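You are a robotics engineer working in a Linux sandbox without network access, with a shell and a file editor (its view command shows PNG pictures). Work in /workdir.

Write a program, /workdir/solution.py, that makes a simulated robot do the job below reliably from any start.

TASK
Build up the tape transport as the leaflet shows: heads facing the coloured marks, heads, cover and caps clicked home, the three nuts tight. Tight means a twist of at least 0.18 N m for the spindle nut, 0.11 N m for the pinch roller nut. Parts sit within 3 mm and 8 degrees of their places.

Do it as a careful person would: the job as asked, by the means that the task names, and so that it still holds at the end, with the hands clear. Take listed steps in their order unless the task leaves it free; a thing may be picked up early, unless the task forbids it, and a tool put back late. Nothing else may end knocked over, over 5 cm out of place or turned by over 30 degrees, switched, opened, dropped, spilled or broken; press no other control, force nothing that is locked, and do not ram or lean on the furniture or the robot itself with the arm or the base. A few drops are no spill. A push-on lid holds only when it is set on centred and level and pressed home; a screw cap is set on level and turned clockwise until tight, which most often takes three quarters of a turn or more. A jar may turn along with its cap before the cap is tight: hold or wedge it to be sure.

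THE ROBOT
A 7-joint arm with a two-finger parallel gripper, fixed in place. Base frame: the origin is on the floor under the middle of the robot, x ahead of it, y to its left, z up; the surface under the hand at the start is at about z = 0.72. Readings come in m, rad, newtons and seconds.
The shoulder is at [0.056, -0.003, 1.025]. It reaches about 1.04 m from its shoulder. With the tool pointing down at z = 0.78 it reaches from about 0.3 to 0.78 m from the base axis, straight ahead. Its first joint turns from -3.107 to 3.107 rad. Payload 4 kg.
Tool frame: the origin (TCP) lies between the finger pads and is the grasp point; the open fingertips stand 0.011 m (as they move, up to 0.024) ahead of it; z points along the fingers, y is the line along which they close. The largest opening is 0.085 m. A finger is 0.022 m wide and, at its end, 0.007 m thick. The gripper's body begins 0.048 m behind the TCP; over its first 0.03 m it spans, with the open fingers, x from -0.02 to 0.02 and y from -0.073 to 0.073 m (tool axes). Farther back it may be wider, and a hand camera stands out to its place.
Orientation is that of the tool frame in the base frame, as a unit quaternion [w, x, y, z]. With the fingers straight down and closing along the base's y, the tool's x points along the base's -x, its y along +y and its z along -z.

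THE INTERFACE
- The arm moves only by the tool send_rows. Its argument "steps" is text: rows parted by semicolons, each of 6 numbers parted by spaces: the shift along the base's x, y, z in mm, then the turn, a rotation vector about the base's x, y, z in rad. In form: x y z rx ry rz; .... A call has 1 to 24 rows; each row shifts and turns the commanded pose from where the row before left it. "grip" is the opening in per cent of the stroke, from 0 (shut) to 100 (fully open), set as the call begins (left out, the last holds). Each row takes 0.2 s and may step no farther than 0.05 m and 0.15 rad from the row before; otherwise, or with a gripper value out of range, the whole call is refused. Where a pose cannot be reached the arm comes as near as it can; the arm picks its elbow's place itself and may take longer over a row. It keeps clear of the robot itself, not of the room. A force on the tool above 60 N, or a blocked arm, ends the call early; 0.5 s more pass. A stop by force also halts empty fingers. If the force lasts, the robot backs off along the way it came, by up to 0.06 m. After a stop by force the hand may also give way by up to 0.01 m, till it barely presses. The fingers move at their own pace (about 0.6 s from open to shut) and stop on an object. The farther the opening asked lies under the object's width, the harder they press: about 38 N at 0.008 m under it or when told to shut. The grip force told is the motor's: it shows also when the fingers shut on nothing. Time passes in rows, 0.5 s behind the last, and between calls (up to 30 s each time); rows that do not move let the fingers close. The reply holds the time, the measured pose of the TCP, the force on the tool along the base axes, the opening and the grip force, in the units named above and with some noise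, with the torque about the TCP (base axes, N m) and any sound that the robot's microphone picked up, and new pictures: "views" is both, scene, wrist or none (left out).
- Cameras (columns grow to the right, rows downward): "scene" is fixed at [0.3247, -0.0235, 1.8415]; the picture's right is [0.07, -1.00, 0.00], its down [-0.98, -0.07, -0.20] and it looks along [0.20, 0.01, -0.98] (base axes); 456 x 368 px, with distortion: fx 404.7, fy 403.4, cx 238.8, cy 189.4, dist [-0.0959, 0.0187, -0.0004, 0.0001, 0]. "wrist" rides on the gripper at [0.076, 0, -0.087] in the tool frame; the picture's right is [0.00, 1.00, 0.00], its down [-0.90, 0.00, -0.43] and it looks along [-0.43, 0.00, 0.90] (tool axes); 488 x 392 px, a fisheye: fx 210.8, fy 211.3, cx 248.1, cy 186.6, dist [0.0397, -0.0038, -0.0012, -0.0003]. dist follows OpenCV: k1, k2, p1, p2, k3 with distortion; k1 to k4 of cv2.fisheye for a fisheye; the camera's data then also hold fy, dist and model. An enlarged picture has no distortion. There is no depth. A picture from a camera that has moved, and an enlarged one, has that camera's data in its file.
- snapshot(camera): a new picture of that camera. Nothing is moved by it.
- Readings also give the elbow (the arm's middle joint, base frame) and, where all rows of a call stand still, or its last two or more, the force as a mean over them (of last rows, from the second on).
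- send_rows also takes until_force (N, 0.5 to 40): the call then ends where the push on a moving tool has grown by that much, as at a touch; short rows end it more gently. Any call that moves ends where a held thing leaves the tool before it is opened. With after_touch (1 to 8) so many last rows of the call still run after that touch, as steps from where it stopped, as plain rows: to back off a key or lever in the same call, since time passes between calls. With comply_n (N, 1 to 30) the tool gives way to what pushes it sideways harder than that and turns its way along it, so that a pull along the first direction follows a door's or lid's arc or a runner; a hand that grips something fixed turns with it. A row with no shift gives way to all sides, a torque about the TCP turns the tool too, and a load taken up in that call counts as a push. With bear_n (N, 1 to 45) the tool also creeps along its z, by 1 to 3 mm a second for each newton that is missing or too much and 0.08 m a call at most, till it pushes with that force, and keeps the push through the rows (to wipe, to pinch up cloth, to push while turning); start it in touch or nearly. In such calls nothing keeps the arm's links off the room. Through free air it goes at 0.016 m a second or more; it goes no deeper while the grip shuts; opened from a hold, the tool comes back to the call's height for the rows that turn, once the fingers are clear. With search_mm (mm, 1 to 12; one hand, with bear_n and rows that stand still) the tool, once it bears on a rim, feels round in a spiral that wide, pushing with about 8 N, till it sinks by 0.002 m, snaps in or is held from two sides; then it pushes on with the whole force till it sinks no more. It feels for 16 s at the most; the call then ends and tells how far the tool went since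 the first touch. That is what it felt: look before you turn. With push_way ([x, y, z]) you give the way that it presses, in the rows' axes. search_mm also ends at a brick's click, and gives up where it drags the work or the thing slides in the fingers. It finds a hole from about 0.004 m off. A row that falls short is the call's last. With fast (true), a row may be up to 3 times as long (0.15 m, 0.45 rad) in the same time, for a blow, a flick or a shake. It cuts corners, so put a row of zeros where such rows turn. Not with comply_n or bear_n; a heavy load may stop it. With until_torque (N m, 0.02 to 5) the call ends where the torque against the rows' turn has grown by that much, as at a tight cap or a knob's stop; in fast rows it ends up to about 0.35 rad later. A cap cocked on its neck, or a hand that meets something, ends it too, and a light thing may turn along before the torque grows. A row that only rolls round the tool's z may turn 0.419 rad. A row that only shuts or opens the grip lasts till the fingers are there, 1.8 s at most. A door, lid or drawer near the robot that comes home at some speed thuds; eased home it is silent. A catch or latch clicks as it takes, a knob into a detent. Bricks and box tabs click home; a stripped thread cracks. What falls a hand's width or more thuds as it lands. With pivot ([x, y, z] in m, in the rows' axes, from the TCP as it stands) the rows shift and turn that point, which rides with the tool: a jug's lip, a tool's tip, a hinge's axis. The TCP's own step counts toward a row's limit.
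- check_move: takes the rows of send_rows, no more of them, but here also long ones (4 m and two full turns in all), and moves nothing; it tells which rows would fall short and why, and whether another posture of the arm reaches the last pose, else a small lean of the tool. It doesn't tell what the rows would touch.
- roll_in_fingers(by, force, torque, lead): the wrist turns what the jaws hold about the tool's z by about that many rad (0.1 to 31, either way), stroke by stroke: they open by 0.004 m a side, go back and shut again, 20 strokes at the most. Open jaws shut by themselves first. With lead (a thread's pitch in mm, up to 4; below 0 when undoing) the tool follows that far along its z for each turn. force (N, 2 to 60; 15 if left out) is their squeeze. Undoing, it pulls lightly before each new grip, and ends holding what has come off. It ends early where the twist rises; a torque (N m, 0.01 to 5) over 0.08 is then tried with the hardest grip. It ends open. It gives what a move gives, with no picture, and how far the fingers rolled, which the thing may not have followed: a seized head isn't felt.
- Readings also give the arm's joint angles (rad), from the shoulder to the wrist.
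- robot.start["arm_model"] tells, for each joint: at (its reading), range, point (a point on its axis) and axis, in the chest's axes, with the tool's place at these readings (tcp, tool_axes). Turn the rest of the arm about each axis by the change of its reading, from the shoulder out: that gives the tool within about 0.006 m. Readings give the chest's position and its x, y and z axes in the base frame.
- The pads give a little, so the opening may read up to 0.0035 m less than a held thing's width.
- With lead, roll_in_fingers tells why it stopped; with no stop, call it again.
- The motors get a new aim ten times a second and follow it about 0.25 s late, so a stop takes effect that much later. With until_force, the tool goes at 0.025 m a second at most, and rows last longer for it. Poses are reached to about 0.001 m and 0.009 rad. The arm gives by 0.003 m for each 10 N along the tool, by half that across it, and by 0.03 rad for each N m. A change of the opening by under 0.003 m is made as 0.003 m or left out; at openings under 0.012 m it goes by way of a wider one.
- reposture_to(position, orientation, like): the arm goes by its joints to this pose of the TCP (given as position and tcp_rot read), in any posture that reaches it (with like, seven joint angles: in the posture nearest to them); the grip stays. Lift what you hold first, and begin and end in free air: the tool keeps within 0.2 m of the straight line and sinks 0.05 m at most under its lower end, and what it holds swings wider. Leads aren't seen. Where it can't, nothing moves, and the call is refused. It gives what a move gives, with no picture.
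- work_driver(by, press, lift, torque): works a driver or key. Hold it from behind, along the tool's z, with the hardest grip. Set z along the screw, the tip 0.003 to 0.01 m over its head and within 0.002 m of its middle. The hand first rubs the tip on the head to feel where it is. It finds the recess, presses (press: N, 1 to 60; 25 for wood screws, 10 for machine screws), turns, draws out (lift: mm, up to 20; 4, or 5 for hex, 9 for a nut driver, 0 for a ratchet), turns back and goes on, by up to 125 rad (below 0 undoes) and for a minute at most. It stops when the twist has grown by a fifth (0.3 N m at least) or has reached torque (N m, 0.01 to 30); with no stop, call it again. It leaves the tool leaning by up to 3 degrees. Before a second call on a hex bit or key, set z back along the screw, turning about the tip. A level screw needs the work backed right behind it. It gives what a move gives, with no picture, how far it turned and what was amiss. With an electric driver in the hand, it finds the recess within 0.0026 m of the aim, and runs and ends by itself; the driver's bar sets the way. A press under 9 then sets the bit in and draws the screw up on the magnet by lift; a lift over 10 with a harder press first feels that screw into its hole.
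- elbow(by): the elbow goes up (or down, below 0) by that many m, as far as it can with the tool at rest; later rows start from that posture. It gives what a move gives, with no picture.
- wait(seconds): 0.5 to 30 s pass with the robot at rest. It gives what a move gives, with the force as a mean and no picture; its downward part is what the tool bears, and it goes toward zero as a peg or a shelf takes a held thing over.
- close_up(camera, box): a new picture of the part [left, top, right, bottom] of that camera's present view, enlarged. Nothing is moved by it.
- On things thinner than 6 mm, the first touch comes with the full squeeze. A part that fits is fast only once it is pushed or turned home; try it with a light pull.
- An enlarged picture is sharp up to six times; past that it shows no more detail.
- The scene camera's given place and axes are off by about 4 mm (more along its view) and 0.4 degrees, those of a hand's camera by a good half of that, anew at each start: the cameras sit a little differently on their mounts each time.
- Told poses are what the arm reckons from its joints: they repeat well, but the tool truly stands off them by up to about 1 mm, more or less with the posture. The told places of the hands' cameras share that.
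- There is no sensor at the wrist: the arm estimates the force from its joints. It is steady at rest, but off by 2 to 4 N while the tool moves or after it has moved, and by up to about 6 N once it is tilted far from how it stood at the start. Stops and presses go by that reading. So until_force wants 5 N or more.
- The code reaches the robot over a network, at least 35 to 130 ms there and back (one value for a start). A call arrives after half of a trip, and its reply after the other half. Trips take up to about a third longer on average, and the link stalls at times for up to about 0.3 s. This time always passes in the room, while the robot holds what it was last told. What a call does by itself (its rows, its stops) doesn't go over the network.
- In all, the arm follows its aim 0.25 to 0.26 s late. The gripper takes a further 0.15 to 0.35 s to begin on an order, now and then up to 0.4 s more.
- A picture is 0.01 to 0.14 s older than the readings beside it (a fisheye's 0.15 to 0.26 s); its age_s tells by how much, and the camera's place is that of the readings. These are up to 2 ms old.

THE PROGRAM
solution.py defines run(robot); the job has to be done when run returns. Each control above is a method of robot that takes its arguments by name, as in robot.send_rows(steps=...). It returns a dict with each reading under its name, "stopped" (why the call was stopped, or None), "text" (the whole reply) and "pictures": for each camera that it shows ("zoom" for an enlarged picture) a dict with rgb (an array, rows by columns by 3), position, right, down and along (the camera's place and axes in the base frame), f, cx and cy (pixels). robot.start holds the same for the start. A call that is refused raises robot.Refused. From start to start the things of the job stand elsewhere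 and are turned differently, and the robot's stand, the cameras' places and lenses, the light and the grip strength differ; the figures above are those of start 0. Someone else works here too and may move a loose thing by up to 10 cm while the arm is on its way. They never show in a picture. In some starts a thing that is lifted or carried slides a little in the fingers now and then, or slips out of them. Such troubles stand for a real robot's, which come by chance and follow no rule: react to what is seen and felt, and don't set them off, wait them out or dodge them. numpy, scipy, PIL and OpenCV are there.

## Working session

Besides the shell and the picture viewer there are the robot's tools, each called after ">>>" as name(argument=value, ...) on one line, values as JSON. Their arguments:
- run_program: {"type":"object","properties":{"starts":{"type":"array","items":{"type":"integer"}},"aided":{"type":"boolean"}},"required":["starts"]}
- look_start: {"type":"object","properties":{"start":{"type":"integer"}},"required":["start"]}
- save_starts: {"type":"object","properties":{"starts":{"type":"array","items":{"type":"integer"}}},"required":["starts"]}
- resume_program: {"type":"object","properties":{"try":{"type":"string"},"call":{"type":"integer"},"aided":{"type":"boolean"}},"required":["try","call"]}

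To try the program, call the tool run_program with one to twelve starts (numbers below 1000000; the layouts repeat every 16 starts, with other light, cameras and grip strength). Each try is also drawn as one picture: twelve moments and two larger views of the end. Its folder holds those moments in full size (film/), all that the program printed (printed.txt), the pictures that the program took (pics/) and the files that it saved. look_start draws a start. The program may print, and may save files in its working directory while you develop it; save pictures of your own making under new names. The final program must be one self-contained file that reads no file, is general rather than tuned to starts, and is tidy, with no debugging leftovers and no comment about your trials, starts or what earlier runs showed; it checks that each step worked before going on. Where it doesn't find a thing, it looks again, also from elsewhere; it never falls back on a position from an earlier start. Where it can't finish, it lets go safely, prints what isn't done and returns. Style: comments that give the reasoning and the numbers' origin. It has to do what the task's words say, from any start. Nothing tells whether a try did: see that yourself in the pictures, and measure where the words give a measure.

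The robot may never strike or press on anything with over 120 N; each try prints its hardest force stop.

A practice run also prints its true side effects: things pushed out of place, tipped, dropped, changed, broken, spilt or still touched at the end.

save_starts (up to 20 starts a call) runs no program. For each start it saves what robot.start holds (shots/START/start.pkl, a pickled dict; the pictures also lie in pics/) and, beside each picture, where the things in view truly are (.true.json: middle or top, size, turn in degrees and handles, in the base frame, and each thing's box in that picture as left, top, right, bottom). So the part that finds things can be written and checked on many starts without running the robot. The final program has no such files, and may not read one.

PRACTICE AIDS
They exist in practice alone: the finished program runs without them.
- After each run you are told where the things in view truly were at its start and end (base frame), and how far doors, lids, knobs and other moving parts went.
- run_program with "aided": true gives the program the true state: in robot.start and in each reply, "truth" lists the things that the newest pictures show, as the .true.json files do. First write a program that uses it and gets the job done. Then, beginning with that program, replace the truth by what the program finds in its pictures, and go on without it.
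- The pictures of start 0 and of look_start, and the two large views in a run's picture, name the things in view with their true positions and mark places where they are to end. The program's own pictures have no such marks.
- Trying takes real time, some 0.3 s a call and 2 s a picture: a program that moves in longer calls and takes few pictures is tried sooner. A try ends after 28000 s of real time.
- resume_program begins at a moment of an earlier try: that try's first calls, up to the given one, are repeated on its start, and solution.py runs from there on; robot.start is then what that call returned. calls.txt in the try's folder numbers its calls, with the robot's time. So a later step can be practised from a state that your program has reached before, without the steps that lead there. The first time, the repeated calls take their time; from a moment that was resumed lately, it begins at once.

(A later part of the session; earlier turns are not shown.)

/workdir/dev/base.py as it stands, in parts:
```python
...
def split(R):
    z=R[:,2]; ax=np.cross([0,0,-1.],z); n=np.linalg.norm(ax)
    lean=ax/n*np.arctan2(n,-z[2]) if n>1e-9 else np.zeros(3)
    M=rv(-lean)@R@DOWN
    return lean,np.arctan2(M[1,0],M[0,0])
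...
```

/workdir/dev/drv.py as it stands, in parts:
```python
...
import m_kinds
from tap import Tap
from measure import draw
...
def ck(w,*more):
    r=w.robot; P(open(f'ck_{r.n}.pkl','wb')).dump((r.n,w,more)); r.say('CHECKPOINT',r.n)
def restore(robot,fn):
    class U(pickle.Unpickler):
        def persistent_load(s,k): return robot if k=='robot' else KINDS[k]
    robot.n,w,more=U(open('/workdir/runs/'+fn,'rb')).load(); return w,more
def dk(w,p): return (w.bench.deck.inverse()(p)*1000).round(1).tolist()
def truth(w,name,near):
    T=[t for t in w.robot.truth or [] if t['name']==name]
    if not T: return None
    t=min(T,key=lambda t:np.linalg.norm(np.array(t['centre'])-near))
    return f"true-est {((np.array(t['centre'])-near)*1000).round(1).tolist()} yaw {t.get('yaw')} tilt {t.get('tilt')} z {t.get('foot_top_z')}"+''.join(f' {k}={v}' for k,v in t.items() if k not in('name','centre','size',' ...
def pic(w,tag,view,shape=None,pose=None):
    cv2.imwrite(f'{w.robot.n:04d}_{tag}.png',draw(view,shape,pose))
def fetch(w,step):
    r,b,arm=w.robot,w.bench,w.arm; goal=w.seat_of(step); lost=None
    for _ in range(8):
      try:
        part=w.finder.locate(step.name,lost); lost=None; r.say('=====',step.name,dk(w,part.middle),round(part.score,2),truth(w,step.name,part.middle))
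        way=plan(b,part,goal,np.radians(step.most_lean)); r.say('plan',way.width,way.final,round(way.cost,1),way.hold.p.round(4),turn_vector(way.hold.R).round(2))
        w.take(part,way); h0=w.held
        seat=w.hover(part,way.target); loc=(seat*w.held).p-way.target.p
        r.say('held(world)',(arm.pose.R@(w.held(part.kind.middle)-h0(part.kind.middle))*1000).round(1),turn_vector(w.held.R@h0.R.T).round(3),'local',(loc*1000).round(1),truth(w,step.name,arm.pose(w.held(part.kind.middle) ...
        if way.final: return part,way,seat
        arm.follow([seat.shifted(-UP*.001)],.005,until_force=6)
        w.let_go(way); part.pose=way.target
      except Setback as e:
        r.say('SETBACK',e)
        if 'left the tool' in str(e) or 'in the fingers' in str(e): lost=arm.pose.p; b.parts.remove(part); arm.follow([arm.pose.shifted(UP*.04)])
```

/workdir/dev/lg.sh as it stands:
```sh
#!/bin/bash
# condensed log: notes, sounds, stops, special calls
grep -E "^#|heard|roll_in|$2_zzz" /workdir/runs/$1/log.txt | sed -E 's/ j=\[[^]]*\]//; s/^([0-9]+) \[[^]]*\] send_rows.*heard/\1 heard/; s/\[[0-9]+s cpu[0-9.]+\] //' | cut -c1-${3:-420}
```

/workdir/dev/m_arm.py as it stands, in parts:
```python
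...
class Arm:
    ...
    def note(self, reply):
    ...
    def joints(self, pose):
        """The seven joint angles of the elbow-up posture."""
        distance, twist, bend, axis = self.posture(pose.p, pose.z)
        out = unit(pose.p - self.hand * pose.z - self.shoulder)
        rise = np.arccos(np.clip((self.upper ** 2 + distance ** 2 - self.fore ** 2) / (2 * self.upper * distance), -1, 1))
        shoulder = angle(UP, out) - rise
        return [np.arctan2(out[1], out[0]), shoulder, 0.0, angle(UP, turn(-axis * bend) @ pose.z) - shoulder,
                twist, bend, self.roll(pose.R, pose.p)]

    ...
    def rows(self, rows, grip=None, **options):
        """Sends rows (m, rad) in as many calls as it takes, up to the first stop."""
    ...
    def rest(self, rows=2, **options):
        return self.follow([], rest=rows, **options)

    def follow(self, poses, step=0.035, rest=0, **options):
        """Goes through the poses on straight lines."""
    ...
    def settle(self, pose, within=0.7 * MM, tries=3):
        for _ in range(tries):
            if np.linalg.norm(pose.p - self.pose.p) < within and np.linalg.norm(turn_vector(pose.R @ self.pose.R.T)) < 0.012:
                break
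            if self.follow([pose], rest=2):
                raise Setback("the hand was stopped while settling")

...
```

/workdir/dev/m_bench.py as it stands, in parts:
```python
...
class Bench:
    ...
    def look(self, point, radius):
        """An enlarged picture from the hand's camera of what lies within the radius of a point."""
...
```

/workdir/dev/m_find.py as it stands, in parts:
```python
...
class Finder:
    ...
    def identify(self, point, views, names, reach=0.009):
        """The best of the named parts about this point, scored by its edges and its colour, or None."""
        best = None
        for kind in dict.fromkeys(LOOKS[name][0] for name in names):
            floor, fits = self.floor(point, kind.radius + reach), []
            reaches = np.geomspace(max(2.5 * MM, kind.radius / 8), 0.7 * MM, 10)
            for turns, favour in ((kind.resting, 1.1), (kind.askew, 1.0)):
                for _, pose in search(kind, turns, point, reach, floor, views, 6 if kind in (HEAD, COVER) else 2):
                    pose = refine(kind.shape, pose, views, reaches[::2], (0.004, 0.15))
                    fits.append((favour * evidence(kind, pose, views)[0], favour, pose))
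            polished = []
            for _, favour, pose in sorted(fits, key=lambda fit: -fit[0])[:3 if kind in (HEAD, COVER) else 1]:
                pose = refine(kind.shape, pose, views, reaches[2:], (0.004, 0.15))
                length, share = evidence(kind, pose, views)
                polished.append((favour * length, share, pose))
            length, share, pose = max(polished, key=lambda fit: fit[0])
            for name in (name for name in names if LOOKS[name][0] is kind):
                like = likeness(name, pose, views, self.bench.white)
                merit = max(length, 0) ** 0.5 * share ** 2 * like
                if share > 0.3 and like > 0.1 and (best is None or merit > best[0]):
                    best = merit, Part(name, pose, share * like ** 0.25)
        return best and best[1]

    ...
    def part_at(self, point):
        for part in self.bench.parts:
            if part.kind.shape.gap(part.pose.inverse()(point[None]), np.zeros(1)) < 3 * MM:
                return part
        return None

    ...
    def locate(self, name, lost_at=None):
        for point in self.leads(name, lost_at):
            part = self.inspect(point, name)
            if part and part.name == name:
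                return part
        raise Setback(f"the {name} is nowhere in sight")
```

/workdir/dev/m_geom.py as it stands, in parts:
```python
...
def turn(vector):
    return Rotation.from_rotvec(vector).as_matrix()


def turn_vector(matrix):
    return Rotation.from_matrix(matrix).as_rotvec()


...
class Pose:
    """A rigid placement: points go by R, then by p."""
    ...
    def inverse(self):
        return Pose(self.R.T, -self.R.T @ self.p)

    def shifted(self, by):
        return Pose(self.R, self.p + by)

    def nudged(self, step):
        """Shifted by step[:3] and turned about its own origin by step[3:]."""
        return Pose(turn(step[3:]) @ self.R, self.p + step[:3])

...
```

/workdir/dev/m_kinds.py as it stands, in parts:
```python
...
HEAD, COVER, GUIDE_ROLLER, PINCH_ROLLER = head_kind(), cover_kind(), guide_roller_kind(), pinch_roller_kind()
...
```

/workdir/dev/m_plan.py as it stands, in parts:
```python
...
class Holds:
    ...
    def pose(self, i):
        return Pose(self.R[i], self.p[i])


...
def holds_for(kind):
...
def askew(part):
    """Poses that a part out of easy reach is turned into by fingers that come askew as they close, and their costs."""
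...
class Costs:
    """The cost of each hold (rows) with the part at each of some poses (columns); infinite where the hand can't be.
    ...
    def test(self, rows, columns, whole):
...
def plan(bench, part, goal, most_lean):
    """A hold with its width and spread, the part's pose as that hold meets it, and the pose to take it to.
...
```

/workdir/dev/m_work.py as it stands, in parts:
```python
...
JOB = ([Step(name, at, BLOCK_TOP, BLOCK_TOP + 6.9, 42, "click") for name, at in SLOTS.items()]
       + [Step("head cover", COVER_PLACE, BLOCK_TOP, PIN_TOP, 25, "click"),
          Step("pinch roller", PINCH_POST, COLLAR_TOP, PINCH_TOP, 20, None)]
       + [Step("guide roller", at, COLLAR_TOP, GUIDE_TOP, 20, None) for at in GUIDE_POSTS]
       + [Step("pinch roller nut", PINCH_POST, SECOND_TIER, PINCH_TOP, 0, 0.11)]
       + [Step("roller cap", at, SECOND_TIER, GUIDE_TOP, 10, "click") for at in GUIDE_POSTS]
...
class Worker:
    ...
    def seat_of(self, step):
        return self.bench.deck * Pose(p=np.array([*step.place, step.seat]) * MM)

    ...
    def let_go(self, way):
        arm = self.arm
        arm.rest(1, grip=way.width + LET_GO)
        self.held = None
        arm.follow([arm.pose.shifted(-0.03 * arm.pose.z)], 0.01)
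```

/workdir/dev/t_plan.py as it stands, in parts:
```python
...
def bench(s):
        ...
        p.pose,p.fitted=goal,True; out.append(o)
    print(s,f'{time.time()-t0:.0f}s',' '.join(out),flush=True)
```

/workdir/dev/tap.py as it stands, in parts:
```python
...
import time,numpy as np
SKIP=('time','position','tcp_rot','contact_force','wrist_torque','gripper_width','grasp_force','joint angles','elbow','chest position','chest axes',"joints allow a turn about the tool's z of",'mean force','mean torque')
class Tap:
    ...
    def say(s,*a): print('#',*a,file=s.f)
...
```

```bash
cd /workdir/dev; ls ../runs/016_start7/*.pkl; cat > /tmp/dbg.py <<'E'
import sys; sys.path.insert(0,'/workdir/dev')
from drv import *
import glob
class R: pass
w,more=restore(R(),sorted(glob.glob('/workdir/runs/016_start7/ck_*.pkl'),key=lambda f:int(f.split('_')[-1][:-4]))[-1].split('runs/')[1]); b=w.bench
k,part,way,seat=more; part.pose,part.fitted=way.target,True
for p in b.parts: print(p.name,dk(w,p.middle),round(p.score,2))
p=[p for p in b.parts if p.name=='head cover'][0]
R_=turn(UP*np.radians(186)); p.pose=b.deck*Pose(R_,np.array([179.6,284.4,-25.1])*MM-R_@COVER.middle)
h=holds_for(COVER); poses,extra=askew(p); T=Costs(b,p,h,poses,2*SPREAD,extra=extra)
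print(np.isfinite(T.base).sum(0),np.isfinite(T.cost).sum(0)); T.test(*np.nonzero(np.isfinite(T.cost)),True); print(np.isfinite(T.cost).sum(0))
print(plan(b,p,w.seat_of(JOB[3]),np.radians(25)))
E
python /tmp/dbg.py
```

```text
../runs/016_start7/ck_131.pkl
../runs/016_start7/ck_179.pkl
../runs/016_start7/ck_44.pkl
../runs/016_start7/ck_85.pkl
head cover [180.0, 284.7, -25.3] 0.69
reel table [39.8, 228.7, -33.2] 0.58
pinch roller [23.5, -246.6, -32.3] 0.74
reel table [27.5, 343.9, -33.7] 0.57
pinch roller nut [-224.1, -321.5, -47.1] 0.82
guide roller [80.6, -296.4, -31.9] 0.67
spindle nut [-60.1, 356.5, -33.8] 0.71
roller cap [-60.3, -299.4, -34.7] 0.66
roller cap [-109.3, -274.1, -34.8] 0.66
guide roller [137.6, -376.3, -31.9] 0.7
spindle nut [-118.2, 227.0, -33.3] 0.62
erase head [-56.5, 52.0, 15.5] 0.7
record head [-56.5, 22.0, 15.5] 0.71
play head [-56.5, -8.0, 15.5] 0.63
[688 815 620 826   0 894   0 662   0 528] [688 815 620 826   0 894   0 662   0 528]
[585 692 578 792   0 860   0 662   0 528]
Plan(hold=<m_geom.Pose object at 0x7f4a5b5e0ef0>, width=np.float64(0.038), spread=0.024, met=<m_geom.Pose object at 0x7f4a5b59f6b0>, target=<m_geom.Pose object at 0x7f4a5b59ef30>, final=True, cost=np.float64(5.479630821877991))
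```

```bash
cd /workdir; sed -i "s/        r.say('SETBACK',e)/        r.say('SETBACK',e); ck(w)/" dev/drv.py; cat > solution.py <<'E'
import sys; sys.path.insert(0,'/workdir/dev')
from drv import *
def run(robot):
    r=Tap(robot); w,(k,part,way,seat)=restore(r,'016_start7/ck_179.pkl'); b=w.bench; arm=w.arm; r.n=186; arm.note(robot.start)
    part.pose,part.fitted=way.target,True
    part=w.finder.locate('head cover'); ck(w,part)
E
sed -n '182,187p' runs/016_start7/calls.txt
```

```text
182 323.7 s send_rows
183 328.1 s send_rows
184 329.6 s send_rows
185 331.0 s send_rows
186 331.1 s close_up
187 334.6 s send_rows
```

>>> resume_program(try="016_start7", call=186, aided=true)

```text
start 7: the program ran to its end; ended at 356 s after 18 calls; force stops 0; side effects: none; picture: runs/017_start7/film.png
truly, at the start (base frame, m): reel table middle [0.613, 0.268, 0.74], turned -90.0 degrees; guide roller middle [0.653, -0.256, 0.74], turned -57.0 degrees; reel table middle [0.601, 0.383, 0.74], turned -122.0 degrees; guide roller middle [0.71, -0.336, 0.74], turned 138.0 degrees; pinch roller middle [0.596, -0.206, 0.74], turned -101.0 degrees; erase head middle [0.758, -0.16, 0.741], turned -109.0 degrees; record head middle [0.767, -0.292, 0.741], turned -60.0 degrees; play head middle [0.745, 0.003, 0.741], turned -42.0 degrees; head cover middle [0.753, 0.324, 0.746], turned 95.0 degrees; spindle nut middle [0.455, 0.266, 0.738], turned 149.0 degrees; roller cap middle [0.512, -0.258, 0.738], turned 127.0 degrees; spindle nut middle [0.513, 0.396, 0.738], turned 150.0 degrees; roller cap middle [0.463, -0.233, 0.738], turned 47.0 degrees; pinch roller nut middle [0.349, -0.28, 0.727], turned 137.0 degrees; red synthesiser plug middle [0.491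, -0.364, 0.727], turned -90.0 degrees; red synthesiser plug middle [0.491, -0.406, 0.727], turned -90.0 degrees
truly, at the end (base frame, m): reel table middle [0.613, 0.268, 0.74], turned -90.0 degrees; guide roller middle [0.653, -0.256, 0.74], turned -57.0 degrees; reel table middle [0.601, 0.383, 0.74], turned -122.0 degrees; guide roller middle [0.71, -0.336, 0.74], turned 138.0 degrees; pinch roller middle [0.596, -0.206, 0.74], turned -101.0 degrees; erase head middle [0.516, 0.093, 0.788], turned -90.0 degrees; record head middle [0.517, 0.062, 0.787], turned -89.0 degrees; play head middle [0.516, 0.032, 0.788], turned -90.0 degrees; head cover middle [0.753, 0.324, 0.746], turned 96.0 degrees; spindle nut middle [0.455, 0.266, 0.738], turned 149.0 degrees; roller cap middle [0.512, -0.258, 0.738], turned 127.0 degrees; spindle nut middle [0.513, 0.396, 0.738], turned 150.0 degrees; roller cap middle [0.463, -0.233, 0.738], turned 47.0 degrees; pinch roller nut middle [0.349, -0.28, 0.727], turned 137.0 degrees; tape transport leaflet middle [0.886, 0.04, 0.853], turned -90.0 degrees; brown work board middle [0.613, 0.04, 0.731], turned -90.0 degrees
```

```bash
cd /workdir/dev; cat > /tmp/dbg.py <<'E'
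import sys; sys.path.insert(0,'/workdir/dev')
from drv import *
import glob
class R: pass
w,(p,)=restore(R(),glob.glob('/workdir/runs/017_start7/ck_*.pkl')[0].split('runs/')[1]); b=w.bench
for q in b.parts: print(q.name,dk(w,q.middle),round(q.score,2))
print(p.pose.R.round(2),len(b.cords))
h=holds_for(COVER); poses,extra=askew(p); T=Costs(b,p,h,poses,2*SPREAD,extra=extra)
print(np.isfinite(T.base).sum(0),np.isfinite(T.cost).sum(0)); T.test(*np.nonzero(np.isfinite(T.cost)),True); print(np.isfinite(T.cost).sum(0))
print(plan(b,p,w.seat_of(JOB[3]),np.radians(25)))
E
python /tmp/dbg.py 2>&1 | tail -22
```

```text
guide roller [80.6, -296.4, -31.9] 0.67
spindle nut [-60.1, 356.5, -33.8] 0.71
roller cap [-60.3, -299.4, -34.7] 0.66
roller cap [-109.3, -274.1, -34.8] 0.66
guide roller [137.6, -376.3, -31.9] 0.7
spindle nut [-118.2, 227.0, -33.3] 0.62
erase head [-56.5, 52.0, 15.5] 0.7
record head [-56.5, 22.0, 15.5] 0.71
play head [-56.5, -8.0, 15.5] 0.63
head cover [179.7, 284.3, -25.0] 0.8
[[-1.    0.1   0.01]
 [-0.1  -1.   -0.  ]
 [ 0.01 -0.    1.  ]] 0
[688 815 620 826   0 826   0 548   0 372] [262 302 620 826   0 826   0 548   0 154]
[0 0 0 0 0 0 0 0 0 0]
Traceback (most recent call last):
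  File "/tmp/dbg.py", line 10, in <module>
    print(plan(b,p,w.seat_of(JOB[3]),np.radians(25)))
          ~~~~^^^^^^^^^^^^^^^^^^^^^^^^^^^^^^^^^^^^^^
  File "/workdir/dev/m_plan.py", line 192, in plan
    raise Setback(f"no way to get hold of the {part.name}")
m_arm.Setback: no way to get hold of the head cover
```

```bash
cd /workdir/dev; python /tmp/dbg.py 2>&1 | head -9; ls ../runs | tail -3
```

```text
head cover [180.0, 284.7, -25.3] 0.69
reel table [39.8, 228.7, -33.2] 0.58
pinch roller [23.5, -246.6, -32.3] 0.74
reel table [27.5, 343.9, -33.7] 0.57
pinch roller nut [-224.1, -321.5, -47.1] 0.82
guide roller [80.6, -296.4, -31.9] 0.67
spindle nut [-60.1, 356.5, -33.8] 0.71
roller cap [-60.3, -299.4, -34.7] 0.66
roller cap [-109.3, -274.1, -34.8] 0.66
015_start0
016_start7
017_start7
```

```bash
cd /workdir/dev; python - <<'E'
s=open('m_find.py').read()
s=s.replace("""            if part.kind.shape.gap(part.pose.inverse()(point[None]), np.zeros(1)) < 3 * MM:
                return part""","""            inside = part.kind.shape.gap(part.pose.inverse()(point[None]), np.zeros(1)) < 3 * MM
            if inside or np.linalg.norm(point - part.middle) < 0.3 * part.kind.radius:
                return part""")
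s=s.replace("""            length, share, pose = max(polished, key=lambda fit: fit[0])
""","""            length, share, pose = max(polished, key=lambda fit: fit[0])
            points = (self.bench.deck.inverse() * pose)(kind.shape.points)
            if DECK.gap(points, np.zeros(len(points))) < -5 * MM:
                continue
""")
open('m_find.py','w').write(s)
s=open('drv.py').read()
s+='''
def said(arm): return ' | '.join(l for l in arm.reply['text'].split('\\n') if l.split(':')[0] not in SKIP)[:150]
'''
s=s.replace("from tap import Tap","from tap import Tap,SKIP")
open('drv.py','w').write(s)
E
cat > ../solution.py <<'E'
import sys; sys.path.insert(0,'/workdir/dev')
from drv import *
def run(robot):
    r=Tap(robot); w,(k,part,way,seat)=restore(r,'016_start7/ck_179.pkl'); b=w.bench; arm=w.arm; r.n=186; arm.note(robot.start)
    part.pose,part.fitted=way.target,True
    for k,step in enumerate(JOB):
        if k in (0,1,2,6,9,11,13): continue
        part,way,seat=fetch(w,step); ck(w,k,part,way,seat)
        def rep(): r.say('off seat',((arm.pose.p-seat.p)*1000).round(1),arm.force,arm.reply.get('mean torque'),said(arm))
        off=np.array([.003,0,0]) if k in (5,) else 0
        arm.follow([seat.shifted(off+UP*(step.entry-step.seat+3)*MM)],.005,until_force=7)
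        arm.settle(seat.shifted(off+UP*(step.entry-step.seat+3)*MM))
        arm.follow([seat.shifted(off-UP*.002)],.003,until_force=7); rep()
        if step.fastening=='click':
            arm.heard=''
            for n in (10,14,18,22,26,30,34,38):
                if 'heard' in arm.heard: break
                arm.rest(8,bear_n=n,push_way=[0,0,-1]); rep()
        elif step.fastening:
            ck(w,k,part,way,seat)
            if k==12: return
        elif arm.pose.p[2]-seat.p[2]>.002:
            arm.rest(2,bear_n=12,push_way=[0,0,-1],search_mm=4); rep()
        w.let_go(way); v=b.look(way.target.p,.04); pic(w,'done',v,part.kind.shape,way.target); r.say(truth(w,step.name,way.target(part.kind.middle)))
        part.pose,part.fitted=way.target,True
E
```

```text
(no output)
```

>>> resume_program(try="016_start7", call=186, aided=true)

```text
start 7: the program ran to its end; ended at 628 s after 195 calls; force stops 0; side effects: tape nut1 is still touched; picture: runs/018_start7/film.png
truly, at the start (base frame, m): reel table middle [0.613, 0.268, 0.74], turned -90.0 degrees; guide roller middle [0.653, -0.256, 0.74], turned -57.0 degrees; reel table middle [0.601, 0.383, 0.74], turned -122.0 degrees; guide roller middle [0.71, -0.336, 0.74], turned 138.0 degrees; pinch roller middle [0.596, -0.206, 0.74], turned -101.0 degrees; erase head middle [0.758, -0.16, 0.741], turned -109.0 degrees; record head middle [0.767, -0.292, 0.741], turned -60.0 degrees; play head middle [0.745, 0.003, 0.741], turned -42.0 degrees; head cover middle [0.753, 0.324, 0.746], turned 95.0 degrees; spindle nut middle [0.455, 0.266, 0.738], turned 149.0 degrees; roller cap middle [0.512, -0.258, 0.738], turned 127.0 degrees; spindle nut middle [0.513, 0.396, 0.738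], turned 150.0 degrees; roller cap middle [0.463, -0.233, 0.738], turned 47.0 degrees; pinch roller nut middle [0.349, -0.28, 0.727], turned 137.0 degrees; red synthesiser plug middle [0.491, -0.364, 0.727], turned -90.0 degrees; red synthesiser plug middle [0.491, -0.406, 0.727], turned -90.0 degrees
truly, at the end (base frame, m): reel table middle [0.625, 0.122, 0.784], turned -99.0 degrees; guide roller middle [0.653, -0.256, 0.74], turned -57.0 degrees; reel table middle [0.601, 0.383, 0.74], turned -122.0 degrees; guide roller middle [0.523, 0.164, 0.784], turned -160.0 degrees; pinch roller middle [0.499, -0.03, 0.784], turned -54.0 degrees; record head middle [0.517, 0.062, 0.787], turned -89.0 degrees; head cover middle [0.517, 0.062, 0.795], turned -90.0 degrees; spindle nut middle [0.455, 0.266, 0.738], turned 149.0 degrees; roller cap middle [0.512, -0.258, 0.738], turned 127.0 degrees; spindle nut middle [0.625, 0.122, 0.806], turned 122.0 degrees; roller cap middle [0.523, 0.164, 0.798], turned 91.0 degrees; pinch roller nut middle [0.499, -0.03, 0.805], turned 157.0 degrees; tape transport middle [0.573, 0.04, 0.767], turned -90.0 degrees; brown work board middle [0.613, 0.04, 0.731], turned -90.0 degrees; tape transport leaflet middle [0.886, 0.04, 0.853], turned -90.0 degrees
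```

```bash
cd /workdir; dev/lg.sh 018_start7 | grep -v "^[0-9]* heard"
```

```text
# ===== head cover [179.4, 284.9, -24.8] 0.79 true-est [-0.5, -0.1, -1.1] yaw 96.0 tilt 0 z [0.732, 0.761]
# plan 0.038 False 7.1 [0.     0.0435 0.0372] [ 1.82  1.82 -0.66]
# held(world) [ 0.4  0.1 -0.1] [-0.006  0.011 -0.006] local [-0.4 -0.5  0. ] true-est [-1.2, 0.3, -3.3] yaw -105.0 tilt 4 z [0.802, 0.839]
# ===== head cover [4.2, 0.3, 14.5] 0.58 true-est [-1.0, 0.3, -0.5] yaw -106.0 tilt 0 z [0.772, 0.801]
# plan 0.038 True 0.5 [0.     0.0016 0.0414] [ 2.18  2.18 -0.1 ]
# held(world) [-0.1  0.1 -0.9] [-0.042  0.023  0.006] local [-0.  -0.1  0.3] true-est [-0.6, 0.3, 1.1] yaw -90.0 tilt 2 z [0.809, 0.839]
# CHECKPOINT 221
# off seat [-0.3 -0.2  0.8] [0.2 2.3 1. ] None stopped in row 7: the force on the tool changed by as much as was asked; the commanded pose now lies on the row's line, as far along as the tool got
# off seat [-0.3 -0.2 -0. ] [-2.04  2.15  8.58] None 
# off seat [-0.2 -0.2 -0.1] [-3.33  2.09 13.33] None 
# off seat [-0.6 -0.3 -1. ] [-4.04  2.05 17.21] None heard: snap
# true-est [-0.8, 0.5, 0.6] yaw -90.0 tilt 0 z [0.78, 0.809]
# ===== pinch roller [23.2, -246.7, -32.2] 0.82 true-est [-0.7, 1.3, 0.3] yaw -101.0 tilt 0 z [0.732, 0.748]
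# plan 0.034 True 0.8 [0.004  0.     0.0279] [0.   3.14 0.  ]
# held(world) [-0.3  0.1 -0.9] [-0.04  -0.009 -0.   ] local [-0.2 -0.2 -0.1] true-est [-0.0, 0.0, 1.8] yaw -55.0 tilt 3 z [0.81, 0.827]
# CHECKPOINT 246
# off seat [-0.1 -0.1 14.4] [1.9 1.  0.2] None stopped in row 7: the force on the tool changed by as much as was asked; the commanded pose now lies on the row's line, as far along as the tool got
# off seat [ 0.3  0.2 -0.6] [-0.75  2.7   6.71] None the tool went since the first touch: [0.0, 0.0001, -0.0149] | stopped in row 2: it sank and bears again, or is held from two sides; the commanded pose
# true-est [-0.7, 0.5, 0.7] yaw -54.0 tilt 0 z [0.776, 0.792]
# ===== guide roller [137.1, -376.7, -31.8] 0.72 true-est [-0.4, 1.5, -0.1] yaw 138.0 tilt 0 z [0.732, 0.748]
# plan 0.025 True 0.7 [0.0019 0.     0.03  ] [-0.   -3.05 -0.  ]
# held(world) [-0.2  0.3 -0.3] [0.002 0.007 0.   ] local [-0.1  0.3  0.1] true-est [-0.5, -0.2, 0.7] yaw -159.0 tilt 0 z [0.81, 0.826]
# CHECKPOINT 269
# off seat [ 3.8 -0.5 25.3] [-0.3  2.  -2.4] None stopped in row 4: the force on the tool changed by as much as was asked; the commanded pose now lies on the row's line, as far along as the tool got
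# off seat [-0.2  0.9  0.2] [0.17 0.97 5.94] None the tool went since the first touch: [-0.0039, 0.0014, -0.025] | stopped in row 2: it sank and bears again, or is held from two sides; the commanded p
# true-est [-0.9, 0.5, 0.6] yaw -160.0 tilt 0 z [0.776, 0.792]
# ===== pinch roller nut [-224.1, -321.7, -46.1] 0.79 true-est [-0.2, 2.0, 1.2] yaw 137.0 tilt 0 z [0.72, 0.733]
# plan 0.023 False 3.6 [-0.002   0.      0.0296] [0.   3.05 0.  ]
# held(world) [-0.2  0.3 -0.1] [-0.001 -0.044  0.   ] local [-0.3 -0.3  0.1] true-est [-0.4, -1.0, 0.6] yaw 163.0 tilt 3 z [0.81, 0.824]
# ===== pinch roller nut [4.2, -1.2, 6.1] 0.84 true-est [-1.0, 0.7, -0.1] yaw 163.0 tilt 0 z [0.772, 0.785]
# plan 0.023 True 0.7 [0.     0.     0.0287] [0.   3.14 0.  ]
# held(world) [-0.3  0.3 -0.8] [-0.003  0.007  0.   ] local [-0.2 -0.2  0.1] true-est [-0.7, -0.2, 0.8] yaw 156.0 tilt 0 z [0.81, 0.823]
# CHECKPOINT 313
# off seat [-0.2  0.8  6.2] [ 0.7  1.8 -0.1] None stopped in row 5: the force on the tool changed by as much as was asked; the commanded pose now lies on the row's line, as far along as the tool got
# CHECKPOINT 316
# true-est [-0.7, 0.5, 7.1] yaw 157.0 tilt 0 z [0.798, 0.811]
# ===== roller cap [-110.1, -273.7, -33.8] 0.78 true-est [-0.3, 1.1, -0.1] yaw 47.0 tilt 0 z [0.732, 0.744]
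# plan 0.018000000000000002 True 1.0 [0.     0.     0.0287] [0.   3.14 0.  ]
# held(world) [-0.6  0.  -0.4] [-0.004 -0.017 -0.   ] local [-0.4  0.  -0.2] true-est [-0.5, 0.3, 0.3] yaw 92.0 tilt 0 z [0.81, 0.822]
# CHECKPOINT 336
# off seat [0.1 0.4 1.9] [1.8 2.  1.1] None stopped in row 5: the force on the tool changed by as much as was asked; the commanded pose now lies on the row's line, as far along as the tool got
# off seat [-0.2  0.6  0.7] [-0.19  2.79  8.92] None heard: snap
# true-est [-0.9, 0.5, 0.6] yaw 91.0 tilt 0 z [0.792, 0.804]
# ===== reel table [40.0, 228.0, -32.1] 0.56 true-est [-1.0, 0.6, 0.2] yaw -90.0 tilt 0 z [0.732, 0.748]
# plan 0.054 True 0.7 [0.     0.     0.0234] [0.   3.14 0.  ]
# held(world) [-0.1 -0.  -0.8] [ 0.007  0.004 -0.   ] local [-0.4  0.   0.1] true-est [-0.7, -0.4, 0.8] yaw -102.0 tilt 0 z [0.81, 0.826]
# CHECKPOINT 357
# off seat [-0.3  0.6 -0.1] [0.1 2.4 4.6] None 
# true-est [-0.9, 0.6, 0.6] yaw -99.0 tilt 0 z [0.776, 0.792]
# ===== spindle nut [-60.2, 356.4, -33.9] 0.78 true-est [-1.0, 0.1, -0.0] yaw 150.0 tilt 0 z [0.732, 0.745]
# plan 0.028 True 0.7 [0.     0.     0.0284] [0.   3.14 0.  ]
# held(world) [1.  0.3 0.2] [0.001 0.023 0.   ] local [-0.3  0.   0.2] true-est [-1.2, -0.8, 0.5] yaw 123.0 tilt 0 z [0.81, 0.823]
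# CHECKPOINT 379
# off seat [0.4 0.5 8. ] [-0.6  2.4  0.7] None stopped in row 6: the force on the tool changed by as much as was asked; the commanded pose now lies on the row's line, as far along as the tool got
# CHECKPOINT 381
```

```bash
cd /workdir
cat > solution.py <<'E'
import sys; sys.path.insert(0,'/workdir/dev')
from drv import *
import time
def run(robot):
    r=Tap(robot); w,(k,part,way,seat)=restore(r,'018_start7/ck_381.pkl'); b=w.bench; arm=w.arm; t0=time.time()
    def rep(*a): r.say(*a,f'{time.time()-t0:.0f}s',((arm.pose.p-seat.p)*1000).round(1),'j7',arm.reply['joint angles'][6],'w',arm.opening,arm.force,arm.reply['wrist_torque'][2],arm.reply.get('mean torque'),said(arm)[:80])
    r.say(arm.reply['text'])
    def roll(by,lead,**o):
        n=int(abs(by)/.41)+1
        return arm.rows([np.r_[0,0,-lead*by/2/np.pi,0,0,-by]/n]*n,**o)
    total=0
    for s in range(12):
        j=arm.reply['joint angles'][6]
        st=roll(2.85-j,1.25*MM,until_torque=.1); total+=arm.reply['joint angles'][6]-j; rep('turned',round(total,2))
        if st: break
        arm.rest(1,grip=way.width+.008)
        roll(-2.85-arm.reply['joint angles'][6],0); 
        if s%2: b.look(way.target.p,.03); r.say(truth(w,part.name,way.target(part.kind.middle)))
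        arm.rest(1,grip=0); rep('regrip')
    arm.rest(4); rep('rest'); ck(w,k,part,way,seat)
    b.look(way.target.p,.03); r.say(truth(w,part.name,way.target(part.kind.middle)))
E
```

```text
(no output)
```

>>> resume_program(try="018_start7", call=381, aided=true)

```text
start 7: the program ran to its end; ended at 643 s after 7 calls; force stops 0; side effects: tape nut1 is still touched; picture: runs/019_start7/film.png
truly, at the start (base frame, m): reel table middle [0.613, 0.268, 0.74], turned -90.0 degrees; guide roller middle [0.653, -0.256, 0.74], turned -57.0 degrees; reel table middle [0.601, 0.383, 0.74], turned -122.0 degrees; guide roller middle [0.71, -0.336, 0.74], turned 138.0 degrees; pinch roller middle [0.596, -0.206, 0.74], turned -101.0 degrees; erase head middle [0.758, -0.16, 0.741], turned -109.0 degrees; record head middle [0.767, -0.292, 0.741], turned -60.0 degrees; play head middle [0.745, 0.003, 0.741], turned -42.0 degrees; head cover middle [0.753, 0.324, 0.746], turned 95.0 degrees; spindle nut middle [0.455, 0.266, 0.738], turned 149.0 degrees; roller cap middle [0.512, -0.258, 0.738], turned 127.0 degrees; spindle nut middle [0.513, 0.396, 0.738], turned 150.0 degrees; roller cap middle [0.463, -0.233, 0.738], turned 47.0 degrees; pinch roller nut middle [0.349, -0.28, 0.727], turned 137.0 degrees; red synthesiser plug middle [0.491, -0.364, 0.727], turned -90.0 degrees; red synthesiser plug middle [0.491, -0.406, 0.727], turned -90.0 degrees
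truly, at the end (base frame, m): reel table middle [0.625, 0.121, 0.784], turned -102.0 degrees; guide roller middle [0.653, -0.256, 0.74], turned -57.0 degrees; reel table middle [0.601, 0.383, 0.74], turned -122.0 degrees; guide roller middle [0.523, 0.164, 0.784], turned -160.0 degrees; pinch roller middle [0.499, -0.03, 0.784], turned -55.0 degrees; head cover middle [0.517, 0.062, 0.795], turned -90.0 degrees; spindle nut middle [0.455, 0.266, 0.738], turned 149.0 degrees; roller cap middle [0.512, -0.258, 0.738], turned 127.0 degrees; spindle nut middle [0.625, 0.122, 0.805], turned -43.0 degrees; roller cap middle [0.523, 0.164, 0.8], turned 92.0 degrees; pinch roller nut middle [0.499, -0.03, 0.805], turned 140.0 degrees; tape transport middle [0.573, 0.04, 0.767], turned -90.0 degrees; brown work board middle [0.613, 0.04, 0.731], turned -90.0 degrees; tape transport leaflet middle [0.886, 0.04, 0.853], turned -90.0 degrees
```

```bash
cd /workdir; head -16 runs/019_start7/log.txt | tail -8; dev/lg.sh 019_start7 | grep -v "^[0-9]* heard"
```

```text
elbow: [0.3661, 0.0821, 1.301]
joints allow a turn about the tool's z of: [3.665, -3.665]
chest position: [0.0002, -0.0, 1.025]
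chest axes: [[1.0, 0.0, 0.0], [0.0, 1.0, 0.0], [0.0, 0.0, 1.0]]
stopped in row 6: the force on the tool changed by as much as was asked; the commanded pose now lies on the row's line, as far along as the tool got
382 [0s cpu0.0] send_rows {'until_torque': 0.1, 'n': 7, 'd': [0.0, 0.0, -0.55, 0.0, 0.0, -2.79]} -> [0.6265, 0.1217, 0.828] F[4.9, 2.3, -1.5] w0.0277 g36.0 j=[0.6, 1.0, 0.9, 1.3, -0.8, 1.2, -2.2] 
# turned -2.3 5s [1.4 0.5 7.9] j7 -2.238 w 0.0277 [ 4.9  2.3 -1.5] 0.04 None 
383 [5s cpu0.0] send_rows {'grip': 42.35, 'n': 1, 'd': [0.0, 0.0, 0.0, 0.0, 0.0, 0.0]} -> [0.6265, 0.1216, 0.8281] F[0.7, 0.7, 0.6] w0.0365 g0.1 j=[0.6, 1.0, 0.9, 1.3, -0.8, 1.2, -2.2] 
# time: 627.9
# turned -2.3 5s [1.4 0.5 7.9] j7 -2.238 w 0.0277 [ 4.9  2.3 -1.5] 0.04 None 
# regrip 10s [ 0.5 -1.   7.3] j7 -1.88 w 0.0274 [ 3.33  2.36 -0.77] -0.18 None 
# turned -2.35 11s [ 0.3 -1.   7.3] j7 -1.925 w 0.0274 [0.9 3.5 0.6] -0.05 None stopped in row 2: the torque grew by the amount asked; the commanded pose is now
# rest 14s [ 0.3 -1.1  7.3] j7 -1.925 w 0.0274 [0.5  3.66 0.29] -0.06 None 
# CHECKPOINT 387
# true-est [-0.9, 0.6, 7.1] yaw -43.0 tilt 0 z [0.799, 0.812]
```

```bash
cd /workdir; cat > solution.py <<'E'
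import sys; sys.path.insert(0,'/workdir/dev')
from drv import *
import time
def run(robot):
    r=Tap(robot); w,(k,part,way,seat)=restore(r,'018_start7/ck_381.pkl'); b=w.bench; arm=w.arm; t0=time.time()
    def rep(*a):
        b.look(way.target.p,.03)
        r.say(*a,f'{time.time()-t0:.0f}s',((arm.pose.p-seat.p)*1000).round(1),np.round(arm.reply['joint angles'],1),said(arm)[:130],truth(w,part.name,way.target(part.kind.middle)))
    for _ in range(5):
        arm.note(r.roll_in_fingers(by=31,lead=1.25,torque=.1)); rep(.1)
        if arm.reply['stopped']: break
        arm.follow([seat.shifted(UP*max(arm.pose.p[2]-seat.p[2]-.003,.001)).nudged(np.r_[0,0,0,turn_vector(arm.pose.R@seat.R.T)])])
    ck(w,k,part,way,seat)
    for t in (.1,.14,.18,.18,.24,.3,.3,.4,.5,.65,.8,1.0):
        arm.note(r.roll_in_fingers(by=2,lead=1.25,torque=t)); rep(t)
        if 'crack' in arm.reply['text']: break
E
```

```text
(no output)
```

>>> resume_program(try="018_start7", call=381, aided=true)

```text
start 7: the program ran to its end; ended at 1000 s after 32 calls; force stops 0; side effects: none; picture: runs/020_start7/film.png
truly, at the start (base frame, m): reel table middle [0.613, 0.268, 0.74], turned -90.0 degrees; guide roller middle [0.653, -0.256, 0.74], turned -57.0 degrees; reel table middle [0.601, 0.383, 0.74], turned -122.0 degrees; guide roller middle [0.71, -0.336, 0.74], turned 138.0 degrees; pinch roller middle [0.596, -0.206, 0.74], turned -101.0 degrees; erase head middle [0.758, -0.16, 0.741], turned -109.0 degrees; record head middle [0.767, -0.292, 0.741], turned -60.0 degrees; play head middle [0.745, 0.003, 0.741], turned -42.0 degrees; head cover middle [0.753, 0.324, 0.746], turned 95.0 degrees; spindle nut middle [0.455, 0.266, 0.738], turned 149.0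 degrees; roller cap middle [0.512, -0.258, 0.738], turned 127.0 degrees; spindle nut middle [0.513, 0.396, 0.738], turned 150.0 degrees; roller cap middle [0.463, -0.233, 0.738], turned 47.0 degrees; pinch roller nut middle [0.349, -0.28, 0.727], turned 137.0 degrees; red synthesiser plug middle [0.491, -0.364, 0.727], turned -90.0 degrees; red synthesiser plug middle [0.491, -0.406, 0.727], turned -90.0 degrees
truly, at the end (base frame, m): reel table middle [0.625, 0.121, 0.784], turned -103.0 degrees; guide roller middle [0.653, -0.256, 0.74], turned -57.0 degrees; reel table middle [0.601, 0.383, 0.74], turned -122.0 degrees; guide roller middle [0.523, 0.164, 0.784], turned -160.0 degrees; pinch roller middle [0.499, -0.03, 0.784], turned -55.0 degrees; head cover middle [0.517, 0.062, 0.795], turned -90.0 degrees; spindle nut middle [0.455, 0.266, 0.738], turned 149.0 degrees; roller cap middle [0.512, -0.258, 0.738], turned 127.0 degrees; spindle nut middle [0.625, 0.122, 0.798], turned 99.0 degrees; roller cap middle [0.523, 0.164, 0.8], turned 92.0 degrees; pinch roller nut middle [0.499, -0.03, 0.805], turned 140.0 degrees; tape transport middle [0.573, 0.04, 0.767], turned -90.0 degrees; brown work board middle [0.613, 0.04, 0.731], turned -90.0 degrees; tape transport leaflet middle [0.886, 0.04, 0.853], turned -90.0 degrees
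```

```bash
cd /workdir; grep "^#" runs/020_start7/log.txt | cut -c1-280
```

```text
# 0.1 75s [1.2 0.9 5.3] [ 0.6  1.   0.8  1.3 -0.6  1.2 -2.9] fingers rolled: 15.882 | strokes: 6 true-est [-0.9, 0.6, 5.1] yaw -74.0 tilt 0 z [0.796, 0.809]
# 0.1 147s [1.  0.7 0.8] [ 0.6  1.   0.7  1.3 -0.6  1.2 -2.9] fingers rolled: 15.708 | strokes: 6 true-est [-0.9, 0.6, 2.1] yaw 106.0 tilt 0 z [0.793, 0.806]
# 0.1 197s [1.2 1.6 0.3] [ 0.4  0.9  0.4  1.3 -0.4  1.1 -1.7] fingers rolled: 5.62 | strokes: 4 | stopped: the twist at the wrist rose to the torque asked for true-est [-0.9, 0.6, 0.1] yaw 124.0 tilt 0 z [0.792, 0.805]
# CHECKPOINT 389
# 0.1 211s [1.1 1.5 0.4] [ 0.4  0.9  0.4  1.3 -0.4  1.1 -1.7] fingers rolled: 0.0 | strokes: 2 | stopped: the twist at the wrist rose to the torque asked for true-est [-0.9, 0.6, 0.1] yaw 123.0 tilt 0 z [0.792, 0.805]
# 0.14 225s [1.1 1.5 0.5] [ 0.4  0.9  0.4  1.3 -0.4  1.1 -1.8] fingers rolled: 0.017 | strokes: 2 | stopped: the twist at the wrist rose to the torque asked for true-est [-0.9, 0.6, 0.1] yaw 120.0 tilt 0 z [0.792, 0.805]
# 0.18 236s [1.  1.4 0.8] [ 0.4  0.9  0.5  1.3 -0.4  1.1 -1.8] fingers rolled: 0.035 | strokes: 2 | stopped: the twist at the wrist rose to the torque asked for true-est [-0.9, 0.6, 0.1] yaw 116.0 tilt 0 z [0.792, 0.805]
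# 0.18 249s [1.1 1.3 0.9] [ 0.5  0.9  0.5  1.3 -0.4  1.1 -1.9] fingers rolled: 0.0 | strokes: 2 | stopped: the twist at the wrist rose to the torque asked for true-est [-0.9, 0.6, 0.1] yaw 115.0 tilt 0 z [0.792, 0.805]
# 0.24 264s [1.2 1.6 1.2] [ 0.5  0.9  0.5  1.3 -0.4  1.1 -1.9] fingers rolled: 0.035 | strokes: 2 | stopped: the twist at the wrist rose to the torque asked for true-est [-0.9, 0.6, 0.1] yaw 112.0 tilt 0 z [0.792, 0.805]
# 0.3 278s [1.3 1.7 1.3] [ 0.5  0.9  0.5  1.3 -0.4  1.1 -2. ] fingers rolled: 0.017 | strokes: 2 | stopped: the twist at the wrist rose to the torque asked for true-est [-0.9, 0.6, 0.1] yaw 107.0 tilt 0 z [0.792, 0.805]
# 0.3 291s [1.6 2.1 1.5] [ 0.5  0.9  0.5  1.3 -0.4  1.1 -2. ] fingers rolled: 0.017 | strokes: 2 | stopped: the twist at the wrist rose to the torque asked for true-est [-0.9, 0.6, 0.1] yaw 104.0 tilt 0 z [0.792, 0.805]
# 0.4 305s [1.7 1.9 1.6] [ 0.5  0.9  0.5  1.3 -0.4  1.1 -2.1] fingers rolled: 0.017 | strokes: 2 | stopped: the twist at the wrist rose to the torque asked for true-est [-0.9, 0.6, 0.1] yaw 101.0 tilt 0 z [0.792, 0.805]
# 0.5 340s [0.2 2.7 1.1] [ 0.4  0.9  0.3  1.3 -0.2  1.  -1.2] fingers rolled: 0.995 | strokes: 4 | stopped: the twist at the wrist rose to the torque asked for true-est [-0.9, 0.6, 0.1] yaw 100.0 tilt 0 z [0.792, 0.805]
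# 0.65 369s [1.3 1.8 1.7] [ 0.5  0.9  0.5  1.3 -0.4  1.1 -2.1] fingers rolled: 2.007 | strokes: 4 true-est [-0.9, 0.6, 0.1] yaw 100.0 tilt 0 z [0.792, 0.805]
# 0.8 394s [1.  1.6 1.6] [ 0.5  0.9  0.5  1.3 -0.4  1.1 -1.9] fingers rolled: 2.007 | strokes: 3 true-est [-0.9, 0.6, 0.1] yaw 99.0 tilt 0 z [0.792, 0.805]
# 1.0 411s [1.2 0.8 1.7] [ 0.6  0.9  0.7  1.3 -0.6  1.1 -2.8] fingers rolled: 2.007 | strokes: 2 true-est [-0.9, 0.6, 0.1] yaw 99.0 tilt 0 z [0.792, 0.805]
```

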